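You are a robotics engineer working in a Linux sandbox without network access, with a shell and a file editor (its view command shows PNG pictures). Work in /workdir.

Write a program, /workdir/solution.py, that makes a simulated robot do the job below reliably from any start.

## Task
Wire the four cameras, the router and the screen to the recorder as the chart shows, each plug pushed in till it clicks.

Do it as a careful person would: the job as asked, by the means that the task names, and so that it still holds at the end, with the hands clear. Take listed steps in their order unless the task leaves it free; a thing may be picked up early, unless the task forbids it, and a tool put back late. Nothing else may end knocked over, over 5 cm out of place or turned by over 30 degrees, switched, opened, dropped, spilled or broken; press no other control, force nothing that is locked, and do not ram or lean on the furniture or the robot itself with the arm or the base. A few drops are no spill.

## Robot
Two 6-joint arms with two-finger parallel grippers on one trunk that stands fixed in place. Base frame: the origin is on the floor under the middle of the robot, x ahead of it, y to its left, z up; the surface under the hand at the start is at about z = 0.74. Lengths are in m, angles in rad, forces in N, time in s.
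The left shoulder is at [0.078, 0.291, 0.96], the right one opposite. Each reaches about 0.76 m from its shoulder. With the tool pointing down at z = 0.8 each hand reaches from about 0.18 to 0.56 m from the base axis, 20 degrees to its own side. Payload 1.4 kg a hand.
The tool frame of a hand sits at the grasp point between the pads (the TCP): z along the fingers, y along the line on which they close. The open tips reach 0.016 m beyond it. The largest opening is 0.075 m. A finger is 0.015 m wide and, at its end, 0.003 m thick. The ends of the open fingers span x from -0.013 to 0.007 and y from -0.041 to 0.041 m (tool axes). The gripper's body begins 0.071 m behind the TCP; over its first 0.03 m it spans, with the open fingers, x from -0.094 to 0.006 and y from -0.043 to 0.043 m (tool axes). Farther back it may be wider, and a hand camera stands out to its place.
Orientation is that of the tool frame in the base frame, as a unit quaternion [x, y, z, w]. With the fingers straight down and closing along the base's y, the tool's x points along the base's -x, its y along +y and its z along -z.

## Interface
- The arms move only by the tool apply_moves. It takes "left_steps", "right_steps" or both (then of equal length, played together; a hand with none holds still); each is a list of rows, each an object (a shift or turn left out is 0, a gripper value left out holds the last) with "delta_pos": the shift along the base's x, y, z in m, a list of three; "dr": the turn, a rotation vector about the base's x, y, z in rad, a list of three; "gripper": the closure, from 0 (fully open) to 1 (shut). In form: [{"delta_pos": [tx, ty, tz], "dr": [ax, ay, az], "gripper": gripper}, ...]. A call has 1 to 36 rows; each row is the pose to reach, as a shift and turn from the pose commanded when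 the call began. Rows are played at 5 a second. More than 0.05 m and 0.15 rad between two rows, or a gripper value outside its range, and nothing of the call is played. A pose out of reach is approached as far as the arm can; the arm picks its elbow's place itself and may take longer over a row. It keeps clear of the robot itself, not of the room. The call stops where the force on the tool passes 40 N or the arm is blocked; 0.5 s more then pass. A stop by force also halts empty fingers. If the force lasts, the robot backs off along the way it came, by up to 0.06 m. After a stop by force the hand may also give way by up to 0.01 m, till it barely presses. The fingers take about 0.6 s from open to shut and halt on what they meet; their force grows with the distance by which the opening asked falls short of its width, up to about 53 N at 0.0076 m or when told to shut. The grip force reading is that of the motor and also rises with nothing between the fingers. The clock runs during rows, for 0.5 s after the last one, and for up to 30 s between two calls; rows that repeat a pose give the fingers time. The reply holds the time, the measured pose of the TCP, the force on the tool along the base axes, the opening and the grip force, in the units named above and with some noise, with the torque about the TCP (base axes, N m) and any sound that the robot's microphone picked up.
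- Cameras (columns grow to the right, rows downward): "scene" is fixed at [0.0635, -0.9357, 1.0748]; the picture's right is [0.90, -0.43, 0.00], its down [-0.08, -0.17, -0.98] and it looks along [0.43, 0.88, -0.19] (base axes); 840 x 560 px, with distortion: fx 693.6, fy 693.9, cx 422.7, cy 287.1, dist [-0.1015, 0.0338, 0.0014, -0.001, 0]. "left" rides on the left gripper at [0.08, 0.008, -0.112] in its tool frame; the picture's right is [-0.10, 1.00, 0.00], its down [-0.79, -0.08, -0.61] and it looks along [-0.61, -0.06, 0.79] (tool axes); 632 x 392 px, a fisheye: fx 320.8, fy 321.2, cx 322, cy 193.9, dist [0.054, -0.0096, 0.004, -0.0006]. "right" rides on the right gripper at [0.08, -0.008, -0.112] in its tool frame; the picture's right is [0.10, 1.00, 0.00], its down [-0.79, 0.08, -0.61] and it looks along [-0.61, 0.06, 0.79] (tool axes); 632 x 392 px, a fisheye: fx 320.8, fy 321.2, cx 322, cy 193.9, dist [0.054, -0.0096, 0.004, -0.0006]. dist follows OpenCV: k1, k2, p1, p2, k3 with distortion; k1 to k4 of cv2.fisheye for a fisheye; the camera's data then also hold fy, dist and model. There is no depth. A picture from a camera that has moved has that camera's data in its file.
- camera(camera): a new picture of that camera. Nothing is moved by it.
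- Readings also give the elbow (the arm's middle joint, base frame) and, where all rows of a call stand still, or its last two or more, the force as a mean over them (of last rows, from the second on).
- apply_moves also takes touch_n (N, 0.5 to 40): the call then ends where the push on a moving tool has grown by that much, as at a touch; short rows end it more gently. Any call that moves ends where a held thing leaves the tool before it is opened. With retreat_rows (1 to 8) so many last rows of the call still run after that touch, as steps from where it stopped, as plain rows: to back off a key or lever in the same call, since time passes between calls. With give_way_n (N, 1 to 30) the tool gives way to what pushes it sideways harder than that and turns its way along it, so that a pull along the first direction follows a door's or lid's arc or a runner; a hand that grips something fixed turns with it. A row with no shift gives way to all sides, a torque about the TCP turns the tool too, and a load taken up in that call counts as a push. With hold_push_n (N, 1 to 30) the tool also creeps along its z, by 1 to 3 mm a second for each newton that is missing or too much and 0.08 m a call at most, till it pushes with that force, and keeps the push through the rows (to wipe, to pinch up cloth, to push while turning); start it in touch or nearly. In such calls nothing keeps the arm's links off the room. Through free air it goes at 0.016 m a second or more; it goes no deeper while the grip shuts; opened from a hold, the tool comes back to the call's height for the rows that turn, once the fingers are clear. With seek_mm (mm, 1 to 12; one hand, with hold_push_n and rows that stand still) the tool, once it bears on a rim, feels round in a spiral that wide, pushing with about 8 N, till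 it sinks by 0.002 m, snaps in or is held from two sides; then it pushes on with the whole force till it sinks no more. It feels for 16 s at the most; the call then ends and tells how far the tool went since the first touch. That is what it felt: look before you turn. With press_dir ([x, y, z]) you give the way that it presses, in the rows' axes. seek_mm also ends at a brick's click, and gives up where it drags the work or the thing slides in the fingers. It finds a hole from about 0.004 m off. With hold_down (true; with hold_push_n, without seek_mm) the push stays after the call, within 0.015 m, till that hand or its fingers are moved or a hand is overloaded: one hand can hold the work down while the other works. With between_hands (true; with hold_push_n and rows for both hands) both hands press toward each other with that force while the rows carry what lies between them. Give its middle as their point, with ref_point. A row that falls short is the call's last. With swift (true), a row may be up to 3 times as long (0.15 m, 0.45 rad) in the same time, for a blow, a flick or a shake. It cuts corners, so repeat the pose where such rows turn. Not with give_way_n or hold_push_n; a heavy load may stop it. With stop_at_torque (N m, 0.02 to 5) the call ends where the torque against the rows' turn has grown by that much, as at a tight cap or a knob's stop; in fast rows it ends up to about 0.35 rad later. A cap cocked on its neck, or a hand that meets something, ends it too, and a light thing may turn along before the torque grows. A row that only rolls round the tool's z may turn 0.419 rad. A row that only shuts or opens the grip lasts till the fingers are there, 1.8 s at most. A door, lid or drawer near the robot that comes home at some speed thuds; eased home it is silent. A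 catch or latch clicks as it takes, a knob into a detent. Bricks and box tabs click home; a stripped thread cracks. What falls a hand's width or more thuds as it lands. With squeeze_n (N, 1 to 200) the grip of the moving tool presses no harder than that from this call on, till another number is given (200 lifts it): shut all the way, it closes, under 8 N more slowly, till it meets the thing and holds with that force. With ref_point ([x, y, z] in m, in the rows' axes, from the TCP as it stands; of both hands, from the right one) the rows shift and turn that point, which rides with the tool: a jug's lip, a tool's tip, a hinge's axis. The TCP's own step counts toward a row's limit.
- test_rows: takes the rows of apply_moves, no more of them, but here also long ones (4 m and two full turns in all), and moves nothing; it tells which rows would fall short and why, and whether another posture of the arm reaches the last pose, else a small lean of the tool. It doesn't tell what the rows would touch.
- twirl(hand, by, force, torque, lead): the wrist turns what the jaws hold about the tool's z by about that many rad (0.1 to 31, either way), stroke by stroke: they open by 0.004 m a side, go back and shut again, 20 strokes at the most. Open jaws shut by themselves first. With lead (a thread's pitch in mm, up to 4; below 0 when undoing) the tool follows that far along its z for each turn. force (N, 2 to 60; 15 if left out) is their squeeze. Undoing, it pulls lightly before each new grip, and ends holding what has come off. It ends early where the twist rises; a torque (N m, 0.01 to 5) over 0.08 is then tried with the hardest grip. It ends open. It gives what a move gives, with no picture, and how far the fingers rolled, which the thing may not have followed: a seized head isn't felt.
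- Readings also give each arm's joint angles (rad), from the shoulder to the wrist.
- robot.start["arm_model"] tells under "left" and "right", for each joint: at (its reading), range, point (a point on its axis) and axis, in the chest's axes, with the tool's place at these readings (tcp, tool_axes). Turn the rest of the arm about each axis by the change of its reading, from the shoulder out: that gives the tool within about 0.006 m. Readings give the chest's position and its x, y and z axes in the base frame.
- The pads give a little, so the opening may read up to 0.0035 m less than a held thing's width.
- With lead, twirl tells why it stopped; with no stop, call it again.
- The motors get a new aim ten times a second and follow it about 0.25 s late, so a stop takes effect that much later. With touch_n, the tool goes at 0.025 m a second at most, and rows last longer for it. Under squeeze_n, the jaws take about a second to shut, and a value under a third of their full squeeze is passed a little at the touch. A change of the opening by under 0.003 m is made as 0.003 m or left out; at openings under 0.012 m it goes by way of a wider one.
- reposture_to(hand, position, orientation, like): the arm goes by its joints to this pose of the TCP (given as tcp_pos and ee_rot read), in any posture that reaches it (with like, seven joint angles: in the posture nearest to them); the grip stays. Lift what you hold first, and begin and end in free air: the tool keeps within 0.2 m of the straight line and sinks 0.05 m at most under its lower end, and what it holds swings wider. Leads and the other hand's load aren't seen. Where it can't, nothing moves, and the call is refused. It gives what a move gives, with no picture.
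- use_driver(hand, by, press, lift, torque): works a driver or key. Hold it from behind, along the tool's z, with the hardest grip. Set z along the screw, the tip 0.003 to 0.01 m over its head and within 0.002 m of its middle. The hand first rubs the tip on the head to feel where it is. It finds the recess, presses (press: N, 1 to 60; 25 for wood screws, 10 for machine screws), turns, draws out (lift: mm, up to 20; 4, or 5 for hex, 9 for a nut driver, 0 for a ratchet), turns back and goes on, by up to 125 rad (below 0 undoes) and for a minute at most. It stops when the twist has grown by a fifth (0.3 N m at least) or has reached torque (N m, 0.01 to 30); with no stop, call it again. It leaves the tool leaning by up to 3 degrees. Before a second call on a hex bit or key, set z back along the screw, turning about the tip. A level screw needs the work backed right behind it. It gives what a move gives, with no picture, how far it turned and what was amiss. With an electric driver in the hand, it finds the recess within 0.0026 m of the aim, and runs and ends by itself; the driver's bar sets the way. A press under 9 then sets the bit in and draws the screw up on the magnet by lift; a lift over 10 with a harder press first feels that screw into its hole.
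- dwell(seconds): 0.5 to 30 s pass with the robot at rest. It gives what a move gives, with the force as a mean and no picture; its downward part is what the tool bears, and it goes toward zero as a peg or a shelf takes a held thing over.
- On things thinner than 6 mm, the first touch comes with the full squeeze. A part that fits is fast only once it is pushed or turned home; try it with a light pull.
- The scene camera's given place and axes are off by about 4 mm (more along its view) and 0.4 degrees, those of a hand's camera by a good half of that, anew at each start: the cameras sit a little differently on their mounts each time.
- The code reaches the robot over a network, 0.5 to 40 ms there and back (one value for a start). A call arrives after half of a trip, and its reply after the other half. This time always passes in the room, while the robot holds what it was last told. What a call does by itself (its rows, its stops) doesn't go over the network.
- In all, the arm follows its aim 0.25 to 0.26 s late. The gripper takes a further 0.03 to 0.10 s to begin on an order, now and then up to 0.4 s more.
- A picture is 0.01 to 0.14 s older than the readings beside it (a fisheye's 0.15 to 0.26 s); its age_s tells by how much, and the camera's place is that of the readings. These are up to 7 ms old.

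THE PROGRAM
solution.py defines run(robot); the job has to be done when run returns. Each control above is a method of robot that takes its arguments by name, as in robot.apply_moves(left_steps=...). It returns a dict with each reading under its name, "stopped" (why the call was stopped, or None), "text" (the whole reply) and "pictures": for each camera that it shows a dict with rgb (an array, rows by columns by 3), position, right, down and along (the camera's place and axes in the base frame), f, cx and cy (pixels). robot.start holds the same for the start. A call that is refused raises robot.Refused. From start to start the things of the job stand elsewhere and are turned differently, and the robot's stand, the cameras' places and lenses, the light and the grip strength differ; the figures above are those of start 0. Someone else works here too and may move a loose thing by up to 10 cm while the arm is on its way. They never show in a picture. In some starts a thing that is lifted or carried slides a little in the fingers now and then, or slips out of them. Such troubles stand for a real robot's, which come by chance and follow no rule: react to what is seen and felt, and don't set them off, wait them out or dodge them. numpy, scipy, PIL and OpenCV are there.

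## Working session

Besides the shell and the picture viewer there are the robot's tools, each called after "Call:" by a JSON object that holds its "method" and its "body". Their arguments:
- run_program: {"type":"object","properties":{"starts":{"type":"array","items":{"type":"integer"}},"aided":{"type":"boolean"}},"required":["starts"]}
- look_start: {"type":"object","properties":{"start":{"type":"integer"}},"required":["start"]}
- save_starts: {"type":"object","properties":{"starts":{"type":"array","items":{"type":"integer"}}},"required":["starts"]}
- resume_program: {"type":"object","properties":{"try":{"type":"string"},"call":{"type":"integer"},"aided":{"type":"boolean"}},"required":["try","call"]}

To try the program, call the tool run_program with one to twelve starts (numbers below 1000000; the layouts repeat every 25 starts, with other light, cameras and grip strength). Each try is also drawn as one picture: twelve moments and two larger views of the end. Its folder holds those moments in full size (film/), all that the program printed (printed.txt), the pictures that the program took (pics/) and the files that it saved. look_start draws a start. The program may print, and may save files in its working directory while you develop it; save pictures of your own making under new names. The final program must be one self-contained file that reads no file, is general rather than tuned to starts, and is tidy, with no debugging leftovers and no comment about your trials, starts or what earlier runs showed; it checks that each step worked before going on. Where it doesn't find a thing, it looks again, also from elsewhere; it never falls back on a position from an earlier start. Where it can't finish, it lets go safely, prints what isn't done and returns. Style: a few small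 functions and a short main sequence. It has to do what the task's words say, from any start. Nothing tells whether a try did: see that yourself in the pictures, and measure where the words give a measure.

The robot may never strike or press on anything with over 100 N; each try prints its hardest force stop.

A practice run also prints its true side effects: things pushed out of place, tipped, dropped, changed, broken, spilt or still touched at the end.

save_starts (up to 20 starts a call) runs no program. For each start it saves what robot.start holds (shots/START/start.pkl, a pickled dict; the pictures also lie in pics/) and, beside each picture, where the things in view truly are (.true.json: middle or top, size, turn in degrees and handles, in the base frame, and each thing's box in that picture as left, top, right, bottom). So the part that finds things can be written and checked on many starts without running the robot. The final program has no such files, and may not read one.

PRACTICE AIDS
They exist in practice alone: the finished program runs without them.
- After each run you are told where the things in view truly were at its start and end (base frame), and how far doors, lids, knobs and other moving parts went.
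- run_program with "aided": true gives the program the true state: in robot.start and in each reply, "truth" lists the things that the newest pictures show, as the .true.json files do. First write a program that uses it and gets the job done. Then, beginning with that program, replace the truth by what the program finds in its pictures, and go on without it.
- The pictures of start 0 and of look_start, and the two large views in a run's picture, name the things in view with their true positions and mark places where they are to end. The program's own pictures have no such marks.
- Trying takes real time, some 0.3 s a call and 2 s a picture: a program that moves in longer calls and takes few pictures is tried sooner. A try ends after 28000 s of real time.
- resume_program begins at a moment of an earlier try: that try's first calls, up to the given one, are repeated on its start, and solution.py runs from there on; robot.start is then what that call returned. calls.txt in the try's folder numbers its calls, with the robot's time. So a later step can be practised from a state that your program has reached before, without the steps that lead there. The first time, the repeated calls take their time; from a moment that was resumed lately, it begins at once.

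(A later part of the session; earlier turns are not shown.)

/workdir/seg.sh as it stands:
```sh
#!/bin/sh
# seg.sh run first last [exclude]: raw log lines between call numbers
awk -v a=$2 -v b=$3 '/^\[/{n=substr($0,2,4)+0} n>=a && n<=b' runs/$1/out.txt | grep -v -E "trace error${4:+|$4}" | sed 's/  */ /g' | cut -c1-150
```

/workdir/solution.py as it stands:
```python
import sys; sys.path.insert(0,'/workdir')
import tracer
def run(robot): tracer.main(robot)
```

View /workdir/tmp/a.png

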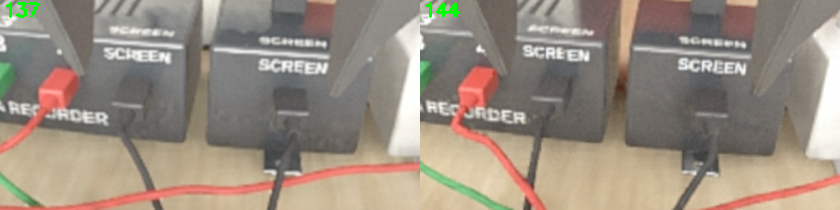

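Call:
{"method": "run_program", "body": {"starts": [127,133,135,136,138,140,141,143,145,147,148,149]}}

```text
start 127: the program ran to its end; ended at 1613 s after 1010 calls; force stops 0; side effects: none; picture: runs/034_start127/film.png
truly, at the start (base frame, m): blue lead middle [0.224, 0.17, 0.743]; blue plug middle [0.188, 0.023, 0.746], turned 174.0 degrees; blue plug middle [0.228, 0.019, 0.746], turned 174.0 degrees; yellow lead middle [0.261, -0.312, 0.744]; yellow plug middle [0.29, -0.163, 0.746], turned -19.0 degrees; yellow plug middle [0.322, -0.177, 0.746], turned -13.0 degrees; green lead middle [0.227, -0.254, 0.743]; green plug middle [0.203, -0.104, 0.746], turned 2.0 degrees; green plug middle [0.243, -0.106, 0.746], turned -4.0 degrees; red lead middle [0.291, 0.183, 0.743]; red plug middle [0.28, 0.033, 0.746], turned -177.0 degrees; red plug middle [0.32, 0.035, 0.746], turned -177.0 degrees; white lead middle [0.364, 0.238, 0.743]; white plug middle [0.361, 0.087, 0.746], turned -174.0 degrees; white plug middle [0.401, 0.091, 0.746], turned -174.0 degrees; black lead middle [0.344, -0.177, 0.743]
truly, at the end (base frame, m): blue lead middle [0.348, 0.143, 0.764]; blue plug middle [0.437, 0.25, 0.785], turned 90.0 degrees; blue plug middle [0.436, 0.029, 0.785], turned 89.0 degrees; yellow lead middle [0.343, 0.158, 0.758]; yellow plug middle [0.436, 0.325, 0.785], turned -91.0 degrees; yellow plug middle [0.436, -0.017, 0.785], turned -92.0 degrees; green lead middle [0.328, -0.245, 0.76]; green plug middle [0.436, -0.063, 0.785], turned -90.0 degrees; green plug middle [0.436, -0.425, 0.785], turned -91.0 degrees; red lead middle [0.368, -0.189, 0.774]; red plug middle [0.436, -0.11, 0.785], turned -89.0 degrees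; red plug middle [0.436, -0.35, 0.785], turned 89.0 degrees; white lead middle [0.341, 0.033, 0.763]; white plug middle [0.435, 0.074, 0.785], turned -88.0 degrees; white plug middle [0.436, 0.161, 0.785], turned -89.0 degrees; black lead middle [0.325, -0.271, 0.758]

start 133: the program ran to its end; ended at 1111 s after 745 calls; force stops 0; side effects: none; picture: runs/034_start133/film.png
truly, at the start (base frame, m): blue lead middle [0.295, 0.03, 0.743]; blue plug middle [0.26, -0.117, 0.746], turned 174.0 degrees; blue plug middle [0.3, -0.121, 0.746], turned 174.0 degrees; yellow lead middle [0.359, -0.434, 0.743]; yellow plug middle [0.34, -0.285, 0.746], turned 0.0 degrees; yellow plug middle [0.38, -0.285, 0.746], turned 0.0 degrees; green lead middle [0.22, -0.376, 0.743]; green plug middle [0.255, -0.229, 0.746], turned -21.0 degrees; green plug middle [0.293, -0.244, 0.746], turned -21.0 degrees; red lead middle [0.395, 0.134, 0.743]; red plug middle [0.338, -0.006, 0.746], turned 165.0 degrees; red plug middle [0.376, -0.016, 0.746], turned 165.0 degrees; white lead middle [0.462, 0.035, 0.744]; white plug middle [0.419, -0.102, 0.746], turned 158.0 degrees; white plug middle [0.456, -0.117, 0.746], turned 158.0 degrees; black lead middle [0.409, -0.358, 0.743]
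truly, at the end (base frame, m): blue lead middle [0.349, 0.039, 0.76]; blue plug middle [0.486, -0.071, 0.785], turned -90.0 degrees; blue plug middle [0.486, 0.149, 0.785], turned -89.0 degrees; yellow lead middle [0.398, 0.021, 0.758]; yellow plug middle [0.486, 0.224, 0.785], turned -89.0 degrees; yellow plug middle [0.486, -0.117, 0.785], turned -89.0 degrees; green lead middle [0.376, -0.344, 0.762]; green plug middle [0.486, -0.163, 0.785], turned -90.0 degrees; green plug middle [0.486, -0.525, 0.785], turned -91.0 degrees; red lead middle [0.372, -0.33, 0.769]; red plug middle [0.486, -0.45, 0.785], turned 90.0 degrees; red plug middle [0.486, -0.209, 0.785], turned 90.0 degrees; white lead middle [0.408, 0.078, 0.762]; white plug middle [0.486, -0.025, 0.785], turned -90.0 degrees; white plug middle [0.486, 0.061, 0.785], turned -89.0 degrees; black lead middle [0.385, -0.222, 0.761]

start 135: the program ran to its end; ended at 1711 s after 1047 calls; force stops 3, the hardest at 47 N; side effects: none; picture: runs/034_start135/film.png
truly, at the start (base frame, m): blue lead middle [0.288, 0.261, 0.743]; blue plug middle [0.266, 0.111, 0.746], turned 179.0 degrees; blue plug middle [0.306, 0.111, 0.746], turned 179.0 degrees; yellow lead middle [0.354, -0.243, 0.743]; yellow plug middle [0.334, -0.094, 0.746], turned 0.0 degrees; yellow plug middle [0.374, -0.094, 0.746], turned 0.0 degrees; green lead middle [0.288, -0.229, 0.743]; green plug middle [0.26, -0.081, 0.746], turned 3.0 degrees; green plug middle [0.3, -0.079, 0.746], turned 3.0 degrees; red lead middle [0.36, 0.263, 0.744]; red plug middle [0.341, 0.113, 0.746], turned -180.0 degrees; red plug middle [0.381, 0.114, 0.746], turned -179.0 degrees; white lead middle [0.378, 0.14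, 0.743]; white plug middle [0.36, -0.01, 0.746], turned -179.0 degrees; white plug middle [0.4, -0.009, 0.746], turned -179.0 degrees; black lead middle [0.444, -0.242, 0.743]
truly, at the end (base frame, m): blue lead middle [0.349, 0.14, 0.761]; blue plug middle [0.486, 0.029, 0.785], turned -90.0 degrees; blue plug middle [0.487, 0.25, 0.785], turned -90.0 degrees; yellow lead middle [0.416, 0.109, 0.774]; yellow plug middle [0.487, 0.325, 0.785], turned -90.0 degrees; yellow plug middle [0.486, -0.017, 0.785], turned -90.0 degrees; green lead middle [0.378, -0.243, 0.757]; green plug middle [0.486, -0.063, 0.785], turned -89.0 degrees; green plug middle [0.486, -0.424, 0.785], turned -92.0 degrees; red lead middle [0.405, -0.178, 0.796]; red plug middle [0.486, -0.108, 0.785], turned 88.0 degrees; red plug middle [0.486, -0.35, 0.785], turned 88.0 degrees; white lead middle [0.381, 0.087, 0.767]; white plug middle [0.486, 0.075, 0.785], turned -92.0 degrees; white plug middle [0.487, 0.162, 0.785], turned -90.0 degrees; black lead middle [0.395, -0.154, 0.771]

start 136: the program ran to its end; ended at 1095 s after 738 calls; force stops 0; side effects: none; picture: runs/034_start136/film.png
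truly, at the start (base frame, m): blue lead middle [0.313, 0.198, 0.743]; blue plug middle [0.268, 0.054, 0.746], turned 170.0 degrees; blue plug middle [0.307, 0.047, 0.746], turned 170.0 degrees; yellow lead middle [0.36, -0.293, 0.744]; yellow plug middle [0.334, -0.144, 0.746], turned 0.0 degrees; yellow plug middle [0.374, -0.144, 0.746], turned 1.0 degrees; green lead middle [0.288, -0.206, 0.743]; green plug middle [0.228, -0.077, 0.746], turned 32.0 degrees; green plug middle [0.262, -0.055, 0.746], turned 32.0 degrees; red lead middle [0.323, 0.089, 0.744]; red plug middle [0.315, -0.06, 0.746], turned -175.0 degrees; red plug middle [0.355, -0.057, 0.746], turned -175.0 degrees; white lead middle [0.422, 0.118, 0.743]; white plug middle [0.392, -0.03, 0.746], turned 176.0 degrees; white plug middle [0.432, -0.032, 0.746], turned 176.0 degrees; black lead middle [0.417, -0.317, 0.744]
truly, at the end (base frame, m): blue lead middle [0.348, 0.088, 0.764]; blue plug middle [0.486, -0.021, 0.785], turned -90.0 degrees; blue plug middle [0.486, 0.199, 0.785], turned -89.0 degrees; yellow lead middle [0.401, 0.066, 0.77]; yellow plug middle [0.486, 0.274, 0.785], turned -88.0 degrees; yellow plug middle [0.486, -0.067, 0.785], turned -90.0 degrees; green lead middle [0.377, -0.292, 0.762]; green plug middle [0.486, -0.114, 0.785], turned -89.0 degrees; green plug middle [0.486, -0.475, 0.785], turned -91.0 degrees; red lead middle [0.395, -0.21, 0.768]; red plug middle [0.486, -0.4, 0.785], turned -91.0 degrees; red plug middle [0.486, -0.159, 0.785], turned -91.0 degrees; white lead middle [0.371, 0.129, 0.76]; white plug middle [0.485, 0.025, 0.785], turned -92.0 degrees; white plug middle [0.486, 0.112, 0.785], turned -91.0 degrees; black lead middle [0.39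, -0.171, 0.762]

start 138: the program ran to its end; ended at 1813 s after 1144 calls; force stops 2, the hardest at 43 N; side effects: none; picture: runs/034_start138/film.png
truly, at the start (base frame, m): blue lead middle [0.36, 0.2, 0.743]; blue plug middle [0.295, 0.063, 0.746], turned 157.0 degrees; blue plug middle [0.329, 0.054, 0.747], turned 159.0 degrees; yellow lead middle [0.398, -0.251, 0.746]; yellow plug middle [0.385, -0.104, 0.746], turned -5.0 degrees; yellow plug middle [0.418, -0.101, 0.746], turned -4.0 degrees; green lead middle [0.392, -0.267, 0.745]; green plug middle [0.303, -0.148, 0.746], turned 26.0 degrees; green plug middle [0.336, -0.125, 0.747], turned 29.0 degrees; red lead middle [0.375, 0.14, 0.745]; red plug middle [0.378, -0.008, 0.746], turned -176.0 degrees; red plug middle [0.416, -0.007, 0.746], turned -172.0 degrees; white lead middle [0.501, 0.217, 0.743]; white plug middle [0.466, 0.075, 0.746], turned 165.0 degrees; white plug middle [0.505, 0.064, 0.746], turned 165.0 degrees; black lead middle [0.437, -0.243, 0.746]
truly, at the end (base frame, m): blue lead middle [0.398, 0.138, 0.764]; blue plug middle [0.536, 0.029, 0.785], turned -90.0 degrees; blue plug middle [0.536, 0.249, 0.785], turned -89.0 degrees; yellow lead middle [0.453, 0.107, 0.759]; yellow plug middle [0.536, 0.324, 0.785], turned -88.0 degrees; yellow plug middle [0.535, -0.018, 0.785], turned -88.0 degrees; green lead middle [0.47, -0.21, 0.757]; green plug middle [0.536, -0.063, 0.785], turned 90.0 degrees; green plug middle [0.536, -0.424, 0.785], turned -92.0 degrees; red lead middle [0.463, -0.165, 0.769]; red plug middle [0.536, -0.35, 0.785], turned -91.0 degrees; red plug middle [0.536, -0.109, 0.785], turned -89.0 degrees; white lead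 middle [0.485, 0.009, 0.778]; white plug middle [0.534, 0.075, 0.785], turned -90.0 degrees; white plug middle [0.536, 0.161, 0.785], turned -88.0 degrees; black lead middle [0.465, -0.12, 0.759]

start 140: the program ran to its end; ended at 2131 s after 1499 calls; force stops 1, the hardest at 40 N; side effects: dc green lead a on the floor; picture: runs/034_start140/film.png
truly, at the start (base frame, m): blue lead middle [0.345, 0.082, 0.743]; blue plug middle [0.278, -0.048, 0.746], turned 152.0 degrees; blue plug middle [0.313, -0.067, 0.746], turned 152.0 degrees; yellow lead middle [0.404, -0.294, 0.744]; yellow plug middle [0.384, -0.145, 0.746], turned 0.0 degrees; yellow plug middle [0.424, -0.144, 0.746], turned 0.0 degrees; green lead middle [0.359, -0.37, 0.744]; green plug middle [0.29, -0.232, 0.746], turned 22.0 degrees; green plug middle [0.324, -0.228, 0.746], turned 19.0 degrees; red lead middle [0.427, 0.201, 0.743]; red plug middle [0.387, 0.056, 0.746], turned 171.0 degrees; red plug middle [0.425, 0.05, 0.747], turned 173.0 degrees; white lead middle [0.459, 0.095, 0.744]; white plug middle [0.441, -0.053, 0.746], turned 178.0 degrees; white plug middle [0.481, -0.055, 0.746], turned 178.0 degrees; black lead middle [0.495, -0.323, 0.743]
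truly, at the end (base frame, m): blue lead middle [0.403, 0.082, 0.76]; blue plug middle [0.536, -0.021, 0.785], turned -90.0 degrees; blue plug middle [0.535, 0.199, 0.785], turned -89.0 degrees; yellow lead middle [0.431, 0.115, 0.763]; yellow plug middle [0.536, 0.274, 0.785], turned -88.0 degrees; yellow plug middle [0.536, -0.066, 0.785], turned -92.0 degrees; green lead middle [0.212, 0.008, 0.044]; green plug middle [0.155, -0.189, 0.052], turned 177.0 degrees; red lead middle [0.451, -0.225, 0.781]; red plug middle [0.536, -0.159, 0.785], turned -89.0 degrees; red plug middle [0.536, -0.4, 0.785], turned -90.0 degrees; white lead middle [0.458, -0.015, 0.77]; white plug middle [0.536, 0.025, 0.785], turned -92.0 degrees; white plug middle [0.536, 0.111, 0.785], turned -88.0 degrees; black lead middle [0.392, -0.259, 0.757]; black plug middle [0.534, -0.205, 0.785], turned -90.0 degrees

start 141: the program ran to its end; ended at 1025 s after 651 calls; force stops 0; side effects: none; picture: runs/034_start141/film.png
truly, at the start (base frame, m): blue lead middle [0.406, 0.018, 0.746]; blue plug middle [0.302, -0.09, 0.746], turned 148.0 degrees; blue plug middle [0.336, -0.111, 0.746], turned 148.0 degrees; yellow lead middle [0.498, -0.424, 0.744]; yellow plug middle [0.482, -0.274, 0.746], turned -2.0 degrees; yellow plug middle [0.522, -0.275, 0.746], turned -2.0 degrees; green lead middle [0.363, -0.335, 0.743]; green plug middle [0.366, -0.184, 0.746], turned -8.0 degrees; green plug middle [0.405, -0.19, 0.746], turned -8.0 degrees; red lead middle [0.338, 0.137, 0.743]; red plug middle [0.373, -0.01, 0.746], turned -159.0 degrees; red plug middle [0.41, 0.004, 0.746], turned -159.0 degrees; white lead middle [0.467, 0.037, 0.743]; white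 plug middle [0.403, -0.094, 0.746], turned 152.0 degrees; white plug middle [0.438, -0.113, 0.746], turned 152.0 degrees; black lead middle [0.487, -0.341, 0.743]
truly, at the end (base frame, m): blue lead middle [0.404, 0.046, 0.776]; blue plug middle [0.536, -0.071, 0.785], turned -90.0 degrees; blue plug middle [0.536, 0.149, 0.785], turned -89.0 degrees; yellow lead middle [0.463, 0.005, 0.771]; yellow plug middle [0.536, 0.224, 0.785], turned -88.0 degrees; yellow plug middle [0.536, -0.118, 0.785], turned -88.0 degrees; green lead middle [0.426, -0.345, 0.763]; green plug middle [0.536, -0.163, 0.785], turned -89.0 degrees; green plug middle [0.536, -0.525, 0.785], turned -92.0 degrees; red lead middle [0.439, -0.297, 0.776]; red plug middle [0.536, -0.45, 0.785], turned 89.0 degrees; red plug middle [0.536, -0.209, 0.785], turned -91.0 degrees; white lead middle [0.411, 0.044, 0.756]; white plug middle [0.536, -0.025, 0.785], turned -91.0 degrees; white plug middle [0.536, 0.061, 0.785], turned -88.0 degrees; black lead middle [0.464, -0.235, 0.767]

start 143: the program ran to its end; ended at 1806 s after 982 calls; force stops 4, the hardest at 41 N; side effects: none; picture: runs/034_start143/film.png
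truly, at the start (base frame, m): blue lead middle [0.25, 0.15, 0.742]; blue plug middle [0.292, 0.005, 0.746], turned -156.0 degrees; blue plug middle [0.329, 0.022, 0.746], turned -156.0 degrees; yellow lead middle [0.404, -0.243, 0.743]; yellow plug middle [0.384, -0.094, 0.746], turned 0.0 degrees; yellow plug middle [0.424, -0.094, 0.746], turned 0.0 degrees; green lead middle [0.284, -0.266, 0.743]; green plug middle [0.3, -0.116, 0.746], turned -14.0 degrees; green plug middle [0.338, -0.125, 0.746], turned -14.0 degrees; red lead middle [0.446, 0.222, 0.743]; red plug middle [0.37, 0.093, 0.746], turned 162.0 degrees; red plug middle [0.416, 0.07, 0.747], turned 162.0 degrees; white lead middle [0.455, 0.139, 0.744]; white plug middle [0.431, -0.011, 0.746], turned -179.0 degrees; white plug middle [0.471, -0.01, 0.746], turned 178.0 degrees; black lead middle [0.497, -0.272, 0.743]
truly, at the end (base frame, m): blue lead middle [0.4, 0.14, 0.76]; blue plug middle [0.536, 0.029, 0.785], turned -90.0 degrees; blue plug middle [0.536, 0.249, 0.785], turned -89.0 degrees; yellow lead middle [0.429, 0.142, 0.763]; yellow plug middle [0.536, 0.324, 0.785], turned -89.0 degrees; yellow plug middle [0.536, -0.018, 0.785], turned -88.0 degrees; green lead middle [0.423, -0.237, 0.764]; green plug middle [0.536, -0.064, 0.785], turned -88.0 degrees; green plug middle [0.536, -0.424, 0.785], turned -92.0 degrees; red lead middle [0.464, -0.152, 0.772]; red plug middle [0.536, -0.35, 0.785], turned -90.0 degrees; red plug middle [0.534, -0.108, 0.785], turned -93.0 degrees; white lead middle [0.426, 0.045, 0.762]; white plug middle [0.536, 0.074, 0.785], turned -88.0 degrees; white plug middle [0.536, 0.161, 0.785], turned -88.0 degrees; black lead middle [0.393, -0.19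, 0.755]

start 145: the program ran to its end; ended at 1104 s after 738 calls; force stops 0; side effects: none; picture: runs/034_start145/film.png
truly, at the start (base frame, m): blue lead middle [0.215, 0.019, 0.743]; blue plug middle [0.211, -0.132, 0.746], turned -174.0 degrees; blue plug middle [0.251, -0.127, 0.746], turned -174.0 degrees; yellow lead middle [0.381, -0.397, 0.745]; yellow plug middle [0.341, -0.257, 0.746], turned 9.0 degrees; yellow plug middle [0.374, -0.244, 0.746], turned 1.0 degrees; green lead middle [0.293, -0.343, 0.743]; green plug middle [0.254, -0.195, 0.746], turned 8.0 degrees; green plug middle [0.295, -0.195, 0.746], turned 7.0 degrees; red lead middle [0.377, 0.032, 0.744]; red plug middle [0.333, -0.113, 0.746], turned 169.0 degrees; red plug middle [0.369, -0.118, 0.746], turned 178.0 degrees; white lead middle [0.424, 0.013, 0.744]; white plug middle [0.428, -0.138, 0.746], turned -176.0 degrees; white plug middle [0.464, -0.131, 0.746], turned -170.0 degrees; black lead middle [0.42, -0.453, 0.743]
truly, at the end (base frame, m): blue lead middle [0.348, -0.012, 0.762]; blue plug middle [0.486, -0.121, 0.785], turned -89.0 degrees; blue plug middle [0.485, 0.099, 0.785], turned -88.0 degrees; yellow lead middle [0.373, 0.014, 0.762]; yellow plug middle [0.486, 0.174, 0.785], turned -89.0 degrees; yellow plug middle [0.486, -0.166, 0.785], turned -92.0 degrees; green lead middle [0.378, -0.381, 0.762]; green plug middle [0.486, -0.214, 0.785], turned -89.0 degrees; green plug middle [0.486, -0.574, 0.785], turned -92.0 degrees; red lead middle [0.412, -0.3, 0.777]; red plug middle [0.486, -0.499, 0.785], turned -92.0 degrees; red plug middle [0.486, -0.258, 0.785], turned -92.0 degrees; white lead middle [0.378, -0.09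, 0.773]; white plug middle [0.486, -0.076, 0.785], turned -88.0 degrees; white plug middle [0.486, 0.011, 0.785], turned -88.0 degrees; black lead middle [0.372, -0.325, 0.766]

start 147: the program ran to its end; ended at 1228 s after 811 calls; force stops 1, the hardest at 40 N; side effects: none; picture: runs/034_start147/film.png
truly, at the start (base frame, m): blue lead middle [0.297, 0.241, 0.744]; blue plug middle [0.284, 0.09, 0.746], turned -177.0 degrees; blue plug middle [0.324, 0.093, 0.746], turned -177.0 degrees; yellow lead middle [0.442, -0.311, 0.744]; yellow plug middle [0.384, -0.179, 0.746], turned 13.0 degrees; yellow plug middle [0.415, -0.157, 0.746], turned 16.0 degrees; green lead middle [0.383, -0.204, 0.743]; green plug middle [0.303, -0.08, 0.746], turned 23.0 degrees; green plug middle [0.336, -0.058, 0.746], turned 26.0 degrees; red lead middle [0.353, 0.247, 0.743]; red plug middle [0.386, 0.101, 0.746], turned -161.0 degrees; red plug middle [0.424, 0.114, 0.746], turned -159.0 degrees; white lead middle [0.462, 0.166, 0.743]; white plug middle [0.461, 0.013, 0.746], turned -164.0 degrees; white plug middle [0.5, 0.024, 0.746], turned -164.0 degrees; black lead middle [0.497, -0.215, 0.743]
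truly, at the end (base frame, m): blue lead middle [0.436, 0.145, 0.762]; blue plug middle [0.536, 0.249, 0.785], turned -89.0 degrees; blue plug middle [0.536, 0.029, 0.785], turned -90.0 degrees; yellow lead middle [0.427, 0.156, 0.762]; yellow plug middle [0.536, 0.324, 0.785], turned -89.0 degrees; yellow plug middle [0.536, -0.017, 0.785], turned -92.0 degrees; green lead middle [0.427, -0.244, 0.761]; green plug middle [0.536, -0.063, 0.785], turned -90.0 degrees; green plug middle [0.536, -0.425, 0.785], turned -91.0 degrees; red lead middle [0.484, -0.142, 0.784]; red plug middle [0.536, -0.349, 0.785], turned -92.0 degrees; red plug middle [0.536, -0.11, 0.785], turned -89.0 degrees; white lead middle [0.445, 0.071, 0.769]; white plug middle [0.536, 0.075, 0.785], turned -90.0 degrees; white plug middle [0.536, 0.162, 0.785], turned -90.0 degrees; black lead middle [0.48, -0.271, 0.76]

start 148: the program ran to its end; ended at 1238 s after 832 calls; force stops 0; side effects: none; picture: runs/034_start148/film.png
truly, at the start (base frame, m): blue lead middle [0.316, 0.22, 0.744]; blue plug middle [0.275, 0.066, 0.746], turned 170.0 degrees; blue plug middle [0.314, 0.079, 0.746], turned 165.0 degrees; yellow lead middle [0.376, -0.274, 0.743]; yellow plug middle [0.383, -0.123, 0.746], turned -10.0 degrees; yellow plug middle [0.422, -0.13, 0.746], turned -10.0 degrees; green lead middle [0.315, -0.174, 0.743]; green plug middle [0.33, -0.024, 0.746], turned -13.0 degrees; green plug middle [0.369, -0.033, 0.746], turned -13.0 degrees; red lead middle [0.366, 0.255, 0.744]; red plug middle [0.376, 0.098, 0.746], turned -171.0 degrees; red plug middle [0.418, 0.123, 0.746], turned -179.0 degrees; white lead middle [0.479, 0.236, 0.743]; white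 plug middle [0.466, 0.085, 0.746], turned -177.0 degrees; white plug middle [0.506, 0.087, 0.746], turned -177.0 degrees; black lead middle [0.456, -0.182, 0.743]
truly, at the end (base frame, m): blue lead middle [0.468, 0.124, 0.775]; blue plug middle [0.536, 0.079, 0.785], turned -90.0 degrees; blue plug middle [0.536, 0.299, 0.785], turned 92.0 degrees; yellow lead middle [0.429, 0.183, 0.763]; yellow plug middle [0.536, 0.374, 0.785], turned -88.0 degrees; yellow plug middle [0.536, 0.032, 0.785], turned -89.0 degrees; green lead middle [0.426, -0.193, 0.761]; green plug middle [0.536, -0.014, 0.785], turned -89.0 degrees; green plug middle [0.536, -0.375, 0.785], turned -92.0 degrees; red lead middle [0.459, -0.105, 0.772]; red plug middle [0.536, -0.299, 0.785], turned -92.0 degrees; red plug middle [0.536, -0.059, 0.785], turned -92.0 degrees; white lead middle [0.391, 0.169, 0.757]; white plug middle [0.536, 0.125, 0.785], turned -90.0 degrees; white plug middle [0.536, 0.212, 0.785], turned -90.0 degrees; black lead middle [0.461, -0.058, 0.768]

start 149: the program ran to its end; ended at 1459 s after 937 calls; force stops 0; side effects: none; picture: runs/034_start149/film.png
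truly, at the start (base frame, m): blue lead middle [0.248, 0.137, 0.743]; blue plug middle [0.176, 0.005, 0.746], turned 159.0 degrees; blue plug middle [0.213, -0.009, 0.746], turned 159.0 degrees; yellow lead middle [0.304, -0.293, 0.743]; yellow plug middle [0.284, -0.144, 0.746], turned 0.0 degrees; yellow plug middle [0.324, -0.144, 0.746], turned 0.0 degrees; green lead middle [0.221, -0.36, 0.743]; green plug middle [0.213, -0.209, 0.746], turned -5.0 degrees; green plug middle [0.253, -0.212, 0.746], turned -5.0 degrees; red lead middle [0.334, 0.198, 0.744]; red plug middle [0.286, 0.056, 0.746], turned 171.0 degrees; red plug middle [0.323, 0.046, 0.746], turned 171.0 degrees; white lead middle [0.363, 0.189, 0.745]; white plug middle [0.383, 0.047, 0.746], turned -161.0 degrees; white plug middle [0.414, 0.043, 0.746], turned -166.0 degrees; black lead middle [0.373, -0.311, 0.743]
truly, at the end (base frame, m): blue lead middle [0.344, 0.078, 0.776]; blue plug middle [0.436, -0.021, 0.785], turned -90.0 degrees; blue plug middle [0.436, 0.199, 0.785], turned -88.0 degrees; yellow lead middle [0.327, 0.088, 0.76]; yellow plug middle [0.436, 0.274, 0.785], turned -88.0 degrees; yellow plug middle [0.436, -0.067, 0.785], turned -90.0 degrees; green lead middle [0.345, -0.29, 0.763]; green plug middle [0.436, -0.113, 0.785], turned -89.0 degrees; green plug middle [0.436, -0.474, 0.785], turned -92.0 degrees; red lead middle [0.374, -0.203, 0.777]; red plug middle [0.436, -0.16, 0.785], turned -89.0 degrees; red plug middle [0.436, -0.399, 0.785], turned -92.0 degrees; white lead middle [0.367, 0.022, 0.774]; white plug middle [0.436, 0.025, 0.785], turned -89.0 degrees; white plug middle [0.436, 0.111, 0.785], turned -88.0 degrees; black lead middle [0.357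, -0.334, 0.764]
```

```bash
cd /workdir && cp core.py solution.py; cat all.sh sm.sh; ./all.sh 034 2>&1 | cut -c1-260
```

```text
#!/bin/sh
for d in runs/$1_*; do r=$(basename $d); echo "--- $r $(tail -1 $d/out.txt)"; ./sm.sh $r | grep -v -E "^[^|]*\|[^|]* OK( \|)*$" | cut -c1-${2:-420}; done
#!/bin/sh
# sm.sh run : one line per connect
awk '/=====/{if(l)print l; l=$0; sub(/\{\}.*/,"",l); sub(/=====/,"",l); g=""} /grasp/{g=$0; sub(/.*grasp /,"",g); sub(/ leeway.*/,"",g); gsub(/ +/," ",g); sub(/ l-?[0-9].*/,"",g); gsub(/\. /," ",g); gsub(/\.\]/,"]",g); sub(/ at /,"",g)} /\] shut/{l=l" |"g; g=""} /PLUGGED/{l=l" OK"} /REPRESSED/{l=l" re OK"} /REGRIP True/{l=l" R"} /REGRIP False/{l=l" r-"} /SHELTERED/{l=l" S"} /FAILED/{l=l" F"} /\] laid/{l=l" L"} /lead to/{s=$0; sub(/.*: /,"",s); if(g){l=l" |"g; g=""}; n=split(s,w," "); l=l" !"w[n-1]"_"w[n]} END{print l}' runs/$1/out.txt
--- 034_start127 [1010 1612.7] END real 3864 cpu 167 missing set()
[ 415  611.0]  8 ('red', '4')  |l[-130 78] -88 q0.74 IND -62 t0.25 L |l[-178 135] -145 q0.75 IND -62 t0.25 L |l[-216 19] -100 q0.85 D 0 t0.68 OK
[ 562  845.5]  10 ('blue', 'GATE')  |l[-223 63] -97 q0.76 D 0 t0.76 !lead_alone |l[-264 74] -108 q0.75 IND -110 t0.45 !lead_alone |l[-265 71] -109 q0.87 IND -182 t0.25 !lead_alone |l[-264 71] -111 q0.89 IND -98 t0.58 !lead_alone |l[-247 334] 172 q0.00 IND -50 
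[ 845 1351.1]  12 ('blue', 'GATE')  |l[-502 59] -166 q0.00 IND -378 t0.25 L |[ 919 1471.2] no grasp L |l[-106 273] 45 q0.91 D -4 t0.76 L |l[-50 324] 28 q0.91 D -4 t0.76 OK
--- 034_start133 [ 745 1110.7] END real 3037 cpu 86 missing set()
[ 181  269.5]  4 ('yellow', '2')  |r[-120 -145] 90 q0.76 IND -38 t0.25 L |r[-133 -16] 71 q0.91 D 0 t0.68 OK
[ 235  350.7]  5 ('yellow', 'YARD')  |r[-186 -9] 87 q0.85 IND 0 t0.25 L |l[-132 80] 8 q0.72 D 0 t0.76 R F L |l[-155 337] 29 q0.73 D 0 t0.76 R OK
[ 460  686.3]  8 ('red', '4')  |l[-123 127] -100 q0.67 IND 0 t0.25 !lead_alone |l[-140 134] -97 q0.70 IND -110 t0.25 L |r[-32 124] -33 q0.95 IND -133 t0.25 L |r[-94 85] 43 q0.96 D 0 t0.68 OK
--- 034_start135 [1047 1710.5] END real 5500 cpu 192 missing set()
[ 270  393.7]  5 ('yellow', 'YARD')  |r[-191 57] 90 q0.86 IND 0 t0.25 L |l[-107 105] 24 q0.90 D 0 t0.76 OK
[ 415  603.2]  8 ('red', '4')  |l[-125 159] -77 q0.84 IND -38 t0.25 !is_caught |l[-111 79] -52 q0.69 D 0 t0.68 R !plug_back |l[-121 84] -44 q0.62 IND -105 t0.25 L |l[-178 5] -93 q0.96 D 0 t0.68 OK
[ 551  819.4]  9 ('red', 'JETTY')  |[ 558 833.7] no grasp !plug_down |[ 569 871.1] no grasp !plug_down |[ 580 906.5] no grasp !is_caught |[ 595 952.6] no grasp L |[ 614 1011.7] no grasp L |[ 636 1056.0] no grasp L |r[ -89 -128] 38 q0.63 D 0 t0.76 R OK
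[ 876 1437.3]  14 ('black', 'SCREEN')  | !the_socket |r[-112 -208] 118 q0.72 D 0 t0.58 r- F L |r[-114 -250] 49 q0.76 D 4 t0.68 OK
--- 034_start136 [ 738 1095.2] END real 3530 cpu 79 missing set()
[ 100  157.2]  2 ('black', 'MONITOR')  |r[-46 -80] 80 q0.95 D 0 t0.68 F L |r[-82 19] 53 q0.91 D 0 t0.68 OK
[ 503  740.9]  8 ('red', '4')  |r[-134 10] -86 q0.72 D 0 t0.58 !the_fingers |l[-131 5] -83 q0.78 IND -62 t0.25 !is_caught |r[-87 41] -62 q0.90 D 0 t0.58 OK
[ 619  918.4]  10 ('blue', 'GATE')  |l[-191 130] -96 q0.84 IND -38 t0.25 L |l[-160 243] -60 q0.78 D -4 t0.76 OK
--- 034_start138 [1144 1813.2] END real 6324 cpu 131 missing set()
[ 354  508.4]  7 ('green', '3')  |r[-233 24] 176 q0.67 D -4 t0.45 R R !plug_back |r[-212 14] 129 q0.85 IND -38 t0.25 !lead_alone |r[-211 14] 129 q0.83 D 4 t0.68 !lead_alone |r[-213 12] 127 q0.84 IND -38 t0.25 !lead_alone |r[-216 10] 130 q0.82 D 0 t0.68 !lead_a
[ 513  811.6]  8 ('red', '4')  |l[-115 51] -72 q0.78 D 4 t0.76 r- F !plug_back |l[-124 34] -80 q0.73 IND -146 t0.25 L |l[-130 158] -55 q0.83 IND -38 t0.25 L |l[-210 -11] -84 q0.93 D 4 t0.76 OK
[ 622  997.8]  9 ('red', 'JETTY')  |l[-45 127] 1 q0.97 IND -62 t0.25 !plug_back |r[-42 116] 2 q0.62 D 0 t0.76 !is_caught |r[-92 -36] 26 q0.65 IND -50 t0.25 !plug_back |r[-117 -37] 22 q0.62 D -4 t0.76 r- F !is_caught |r[-119 -32] 40 q0.59 IND -38 t0.25 !lead_al
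[ 935 1487.6]  12 ('green', '3')  |r[-111 69] 75 q0.74 IND -37 t0.25 L |r[-118 50] 35 q0.71 D -4 t0.68 !lead_alone |r[-96 51] 18 q0.82 D -9 t0.25 !was_seen |l[-88 51] 9 q0.66 D -4 t0.68 R OK
--- 034_start140 [1499 2130.5] END real 7624 cpu 157 missing {'PORCH', '3'}
[ 299  428.1]  6 ('green', 'PORCH')  !in_sight !in_sight !in_sight !in_sight !in_sight !in_sight !in_sight
[ 565  784.6]  7 ('green', '3')  !in_sight !in_sight !in_sight !in_sight !in_sight !in_sight !in_sight
[ 831 1139.8]  8 ('red', '4')  |l[-135 145] -97 q0.68 IND 0 t0.25 !lead_alone |l[-138 144] -98 q0.70 IND -62 t0.25 !plug_back |l[-127 120] -90 q0.84 IND 0 t0.25 L |r[-223 32] -25 q0.89 D 0 t0.68 OK
[ 950 1334.2]  9 ('red', 'JETTY')  |l[-280 -62] -121 q0.95 IND 0 t0.25 L |r[-275 -18] -80 q0.93 D 0 t0.25 R OK
[1045 1481.4]  10 ('blue', 'GATE')  |l[-146 134] -65 q0.90 D 0 t0.76 !plug_back |l[-151 135] -72 q0.96 IND -62 t0.25 L |l[-236 79] -108 q0.95 D 0 t0.76 OK
[1195 1707.5]  12 ('green', 'PORCH')  !in_sight !in_sight !in_sight !in_sight !in_sight !in_sight !in_sight
[1460 2074.8]  13 ('green', '3')  !in_sight
--- 034_start141 [ 651 1025.0] END real 3120 cpu 98 missing set()
[ 225  336.9]  5 ('yellow', 'YARD')  |r[-36 11] 43 q0.93 IND -98 t0.25 !plug_down |l[-44 31] 34 q0.93 D -9 t0.68 !lead_alone |r[-45 31] 33 q0.70 IND -86 t0.25 L |l[-139 106] 29 q0.90 D 0 t0.76 OK
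[ 390  592.4]  8 ('red', '4')  |l[-172 136] -67 q0.72 IND -38 t0.25 L |r[-127 81] 6 q0.93 D 4 t0.68 OK
[ 458  708.4]  9 ('red', 'JETTY')  |r[-27 -41] -15 q0.77 IND -112 t0.25 !plug_down |r[-286 295] 111 q0.00 IND -227 t0.25 L |r[-83 -80] 37 q0.59 D -4 t0.76 R OK
--- 034_start143 [ 982 1805.5] END real 5071 cpu 361 missing set()
[ 238  348.4]  5 ('yellow', 'YARD')  |r[-195 71] 87 q0.92 IND 4 t0.25 L |l[-185 -7] -77 q0.68 D 0 t0.76 F L |l[-146 50] -120 q0.75 D 0 t0.76 R OK
[ 554  811.9]  9 ('red', 'JETTY')  |l[-19 -83] -52 q0.64 IND -145 t0.25 !plug_down |l[-30 -93] -61 q0.82 IND -165 t0.25 !lead_alone |l[-29 -91] -57 q0.84 IND -162 t0.25 !lead_alone |[ 599 942.3] no grasp !lead_alone |l[-28 -97] -52 q0.61 IND -179 t0.25 !plug_d
[ 646 1109.2]  10 ('blue', 'GATE')  |l[-170 153] -35 q0.67 D 0 t0.76 !was_seen |l[-170 153] -35 q0.66 IND -50 t0.25 !plug_back |l[-163 174] -16 q0.68 D -4 t0.76 OK
[ 783 1301.6]  12 ('red', 'JETTY')  |[ 788 1323.8] no grasp !lead_alone |[ 799 1367.4] no grasp !the_plug |l[ -28 -115] -78 q0.64 IND -169 t0.25 !plug_down |l[ -28 -114] -85 q0.72 IND -156 t0.25 !lead_alone |[ 827 1493.0] no grasp !the_plug |[ 832 1530.6] no g
--- 034_start145 [ 738 1103.5] END real 3195 cpu 94 missing set()
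[ 185  276.8]  4 ('yellow', '2')  |r[-131 -54] 63 q0.64 D -4 t0.68 !lead_alone |r[-130 -48] 58 q0.64 IND -38 t0.25 L |r[-127 24] 67 q0.91 D 4 t0.68 OK
[ 265  395.0]  5 ('yellow', 'YARD')  |r[-61 64] 30 q0.97 IND -62 t0.25 L |l[-78 258] 31 q0.93 D 0 t0.76 OK
[ 401  597.4]  8 ('red', '4')  |r[-147 67] -80 q0.83 D -4 t0.45 !lead_alone |l[-168 63] -91 q0.72 IND -38 t0.25 L |r[-136 154] -23 q0.92 D 0 t0.58 OK
[ 552  819.5]  10 ('blue', 'GATE')  |l[-222 37] -79 q0.72 D -4 t0.76 !plug_back |l[-230 42] -85 q0.87 IND -38 t0.25 L |l[-81 251] -25 q0.95 D 0 t0.76 OK
--- 034_start147 [ 811 1228.0] END real 3879 cpu 92 missing set()
[ 254  383.5]  5 ('yellow', 'YARD')  |r[-249 -14] 118 q0.84 IND 4 t0.25 L |l[-167 102] 29 q0.90 D 0 t0.76 OK
[ 403  596.2]  8 ('red', '4')  |l[-127 154] -70 q0.93 D -4 t0.76 !lead_alone |l[-116 133] -69 q0.76 IND -50 t0.25 L |l[-175 51] -80 q0.93 D 0 t0.76 OK
[ 476  708.6]  9 ('red', 'JETTY')  |l[-174 101] -93 q0.95 IND 0 t0.25 L |r[-217 -99] -70 q0.83 D 0 t0.76 OK
[ 596  879.8]  11 ('blue', '1')  |l[-422 492] 144 q0.00 IND -228 t-0.25 rev L |l[-134 18] -87 q0.78 D -4 t0.68 r- F !plug_back |l[-134 3] -88 q0.81 IND -98 t0.25 !is_caught |l[-115 11] -77 q0.82 D 4 t0.68 R OK
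--- 034_start148 [ 832 1238.5] END real 3562 cpu 85 missing set()
[ 492  703.8]  10 ('blue', 'GATE')  |[ 524 747.0] no grasp !the_plug |[ 561 803.9] no grasp !the_plug |r[-336 -30] 144 q0.00 IND -61 t0.25 L |l[-305 -94] -144 q0.96 D -4 t0.76 OK
[ 683  993.4]  11 ('blue', '1')  |r[-379 -13] 173 q0.00 IND -101 t0.25 L |r[-220 -11] 127 q0.60 D 0 t0.68 R OK
--- 034_start149 [ 937 1459.4] END real 4089 cpu 137 missing set()
[ 227  329.4]  5 ('yellow', 'YARD')  |r[-188 68] 85 q0.88 IND 0 t0.25 L |l[-91 74] 26 q0.90 D 0 t0.76 OK
[ 285  416.4]  6 ('green', 'PORCH')  |r[-196 -124] 85 q0.89 D -4 t0.76 !plug_back |r[-191 -127] 85 q0.85 IND -50 t0.25 L |r[-101 -52] 54 q0.96 D 0 t0.76 OK
[ 393  579.2]  7 ('green', '3')  |r[-278 -104] 127 q0.92 IND -122 t0.25 !is_barred |r[-283 -103] 127 q0.92 IND -145 t-0.25 rev !is_barred |r[-279 -100] 128 q0.89 IND -121 t0.25 L |r[-74 -40] 65 q0.97 D 0 t0.68 OK
[ 498  772.0]  8 ('red', '4')  |l[-133 141] -82 q0.77 IND -62 t0.25 L |l[-150 28] -66 q0.97 D 4 t0.68 R OK
[ 590  917.8]  9 ('red', 'JETTY')  |l[-90 -77] -37 q0.68 IND -38 t0.25 L |r[-53 58] 48 q0.80 D 0 t0.76 !was_seen |r[-54 57] 48 q0.78 D -4 t0.76 !was_seen |r[-53 56] 49 q0.81 D -4 t0.76 R OK
[ 768 1185.3]  11 ('blue', '1')  |l[-415 -8] -144 q0.00 IND -257 t0.45 L |l[-399 28] -126 q0.00 IND -330 t0.45 L |l[-214 238] -127 q0.96 D 0 t0.68 OK
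```

```bash
cd /workdir && ./seg.sh 034_start140 1 305 "push|slip|measure|refined|felt|enter|spot (white|black|red|blue|yellow)" | cut -c1-170 | head -70
```

```text
[ 11 22.3] devices left True [ -0.4 -3.8 7.9 -57. 19.8 -3.3 563.5 -85.6 738.4]
[ 20 38.2] devices right True [ 1.1 4.1 8.7 35.8 -4.1 20. 539.3 -88.2 740.9]
[ 20 38.2] spot green marks 15 ['[-225.2 -139. 6.4] 108 q0.75', '[-258.2 -143. 6.4] 112 q0.74']
[ 20 38.2] spot green marks 16 ['[-224.7 -139.5 6.5] 109 q0.82', '[-257.9 -143.6 6.5] 112 q0.80']
[ 20 38.2] spot green marks 12 []
[ 20 38.2] spot green marks 15 []
[ 20 38.2] spot green marks 17 ['[-225.2 -138.1 6.5] 109 q0.67']
[ 20 38.2] spot green marks 10 []
[ 20 38.2] leads {'white': '-88,37', 'black': '-85,-86', 'yellow': '-145,-55', 'green': '-225,-140', 'red': '-143,145', 'blue': '-236,23'}
[ 20 38.2] ===== 0 ('white', 'ROUTER') {} resume at 20
[ 22 48.3] grasp l at [-68. 35.] -92 q0.84 D 0 t0.68 l0 w0 o28 leeway 0.64 room 0.022 hazard 3.6
[ 22 48.3] travel failed left [-80. 35.3 90. ] ypr[ 87.5 14.3 180. ]
[ 24 53.6] grasp l at [-69. 34.] -93 q0.87 D 0 t0.68 l0 w0 o34 leeway 0.62 room 0.022 hazard 0.0
[ 29 61.5] shut 0.0152 59.3 pad [0.2 0. 2.3] tilt 0.68 tipz 1.2
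[ 30 63.2] carry failed left [-80. 41.1 85. ] ypr[ 87.1 17.2 180. ]
 [#52 t=90.3] {'heard': 'snap'}
[ 53 91.8] press True [12.7 1.1 -1. ]
[ 55 94.8] let go 15.0 [-18.9 204.2 90.6]
[ 56 94.8] PLUGGED ROUTER
[ 56 94.8] ===== 1 ('white', 'NET') {} resume at 55
[ 58 98.1] grasp l at [-108. 40.] -89 q0.92 D 0 t0.68 l0 w0 o34 leeway 0.97 room 0.045 hazard 2.9
[ 60 103.0] grasp l at [-109. 40.] -90 q0.86 D 0 t0.68 l0 w0 o34 leeway 0.96 room 0.045 hazard 0.0
[ 65 111.8] shut 0.015 58.4 pad [0.5 0. 2.8] tilt 0.68 tipz 1.3
 [#94 t=147.3] {'heard': 'snap'}
[ 95 148.8] press True [15.2 3.3 -0.4]
[ 97 151.9] let go 15.0 [-18. 117.5 89.7]
[ 98 151.9] PLUGGED NET
[ 98 151.9] ===== 2 ('black', 'MONITOR') {} resume at 97
[ 101 159.3] grasp r at [-46. -83.] 94 q0.91 D -4 t0.68 l0 w-0.15 o30 leeway 0.70 room 0.006 hazard 8.1
[ 103 164.4] grasp r at [-46. -83.] 94 q0.76 D 0 t0.68 l0 w-0.3 o41 leeway 0.91 room 0.010 hazard 0.0
[ 107 171.8] shut 0.019 59.4 pad [-0.1 -0. 0.5] tilt 0.68 tipz 0.5
[ 125 198.2] drawn None [-16.4 -0.6 -0.6]
[ 143 222.8] drawn None [-14.8 0.6 -1. ]
 [#167 t=250.3] {'heard': 'snap'}
[ 168 251.8] press True [10.9 0. -2.2]
[ 170 254.9] let go 19.0 [ -19.9 -209.2 89.7]
[ 171 254.9] PLUGGED MONITOR
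[ 171 254.9] ===== 3 ('black', 'SCREEN') {} resume at 170
[ 173 257.9] grasp r at [ -98. -135.] 78 q0.94 D 0 t0.68 l0 w0 o32 leeway 0.74 room 0.024 hazard 2.1
[ 175 263.0] grasp r at [ -98. -135.] 79 q0.89 D 0 t0.68 l0 w0 o38 leeway 0.72 room 0.021 hazard 0.0
[ 179 270.1] shut 0.019 59.0 pad [ 0.1 -0. 0.9] tilt 0.68 tipz 0.0
 [#208 t=305.2] {'heard': 'snap'}
[ 209 306.7] press True [10.6 -0.4 -1.2]
[ 211 309.8] let go 19.0 [ -14.7 -115. 95.8]
[ 212 309.8] PLUGGED SCREEN
[ 212 309.8] ===== 4 ('yellow', '2') {} resume at 211
[ 214 312.8] grasp r at [-125. -54.] 91 q0.92 D 0 t0.68 l0 w0 o34 leeway 0.74 room 0.039 hazard 3.5
[ 216 318.0] grasp r at [-126. -54.] 89 q0.80 D 0 t0.68 l0 w0 o34 leeway 0.77 room 0.041 hazard 0.0
[ 221 326.2] shut 0.0152 59.2 pad [-1.2 -0. 1.3] tilt 0.68 tipz 0.7
 [#250 t=361.8] {'heard': 'snap'}
[ 251 363.3] press True [14.3 0.5 -1.2]
[ 253 366.3] let go 15.0 [-21.5 23.2 88.9]
[ 254 366.3] PLUGGED 2
[ 254 366.3] ===== 5 ('yellow', 'YARD') {} resume at 253
[ 256 369.0] grasp l at [-198. 28.] 64 q0.78 D 0 t0.76 l-0.15 w-0.3 o27 leeway 0.07 room 0.131 hazard 0.8
[ 259 377.0] grasp l at [-197. 29.] 62 q0.92 D 0 t0.76 l-0.15 w-0.3 o37 leeway 0.10 room 0.131 hazard 0.0
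[ 264 385.4] shut 0.0154 58.8 pad [-0.7 0. 3.8] tilt 0.76 tipz 3.5
 [#274 t=399.4] {'heard': 'thud, thud'}
 [#295 t=423.5] {'heard': 'snap'}
[ 296 425.0] press True [13.3 0.6 -1.2]
[ 298 428.1] let go 15.0 [-19.1 365.9 91.9]
[ 299 428.1] PLUGGED YARD
[ 299 428.1] ===== 6 ('green', 'PORCH') {} resume at 298
[ 302 434.1] spot green marks 0 []
[ 304 436.1] spot green marks 9 []
```

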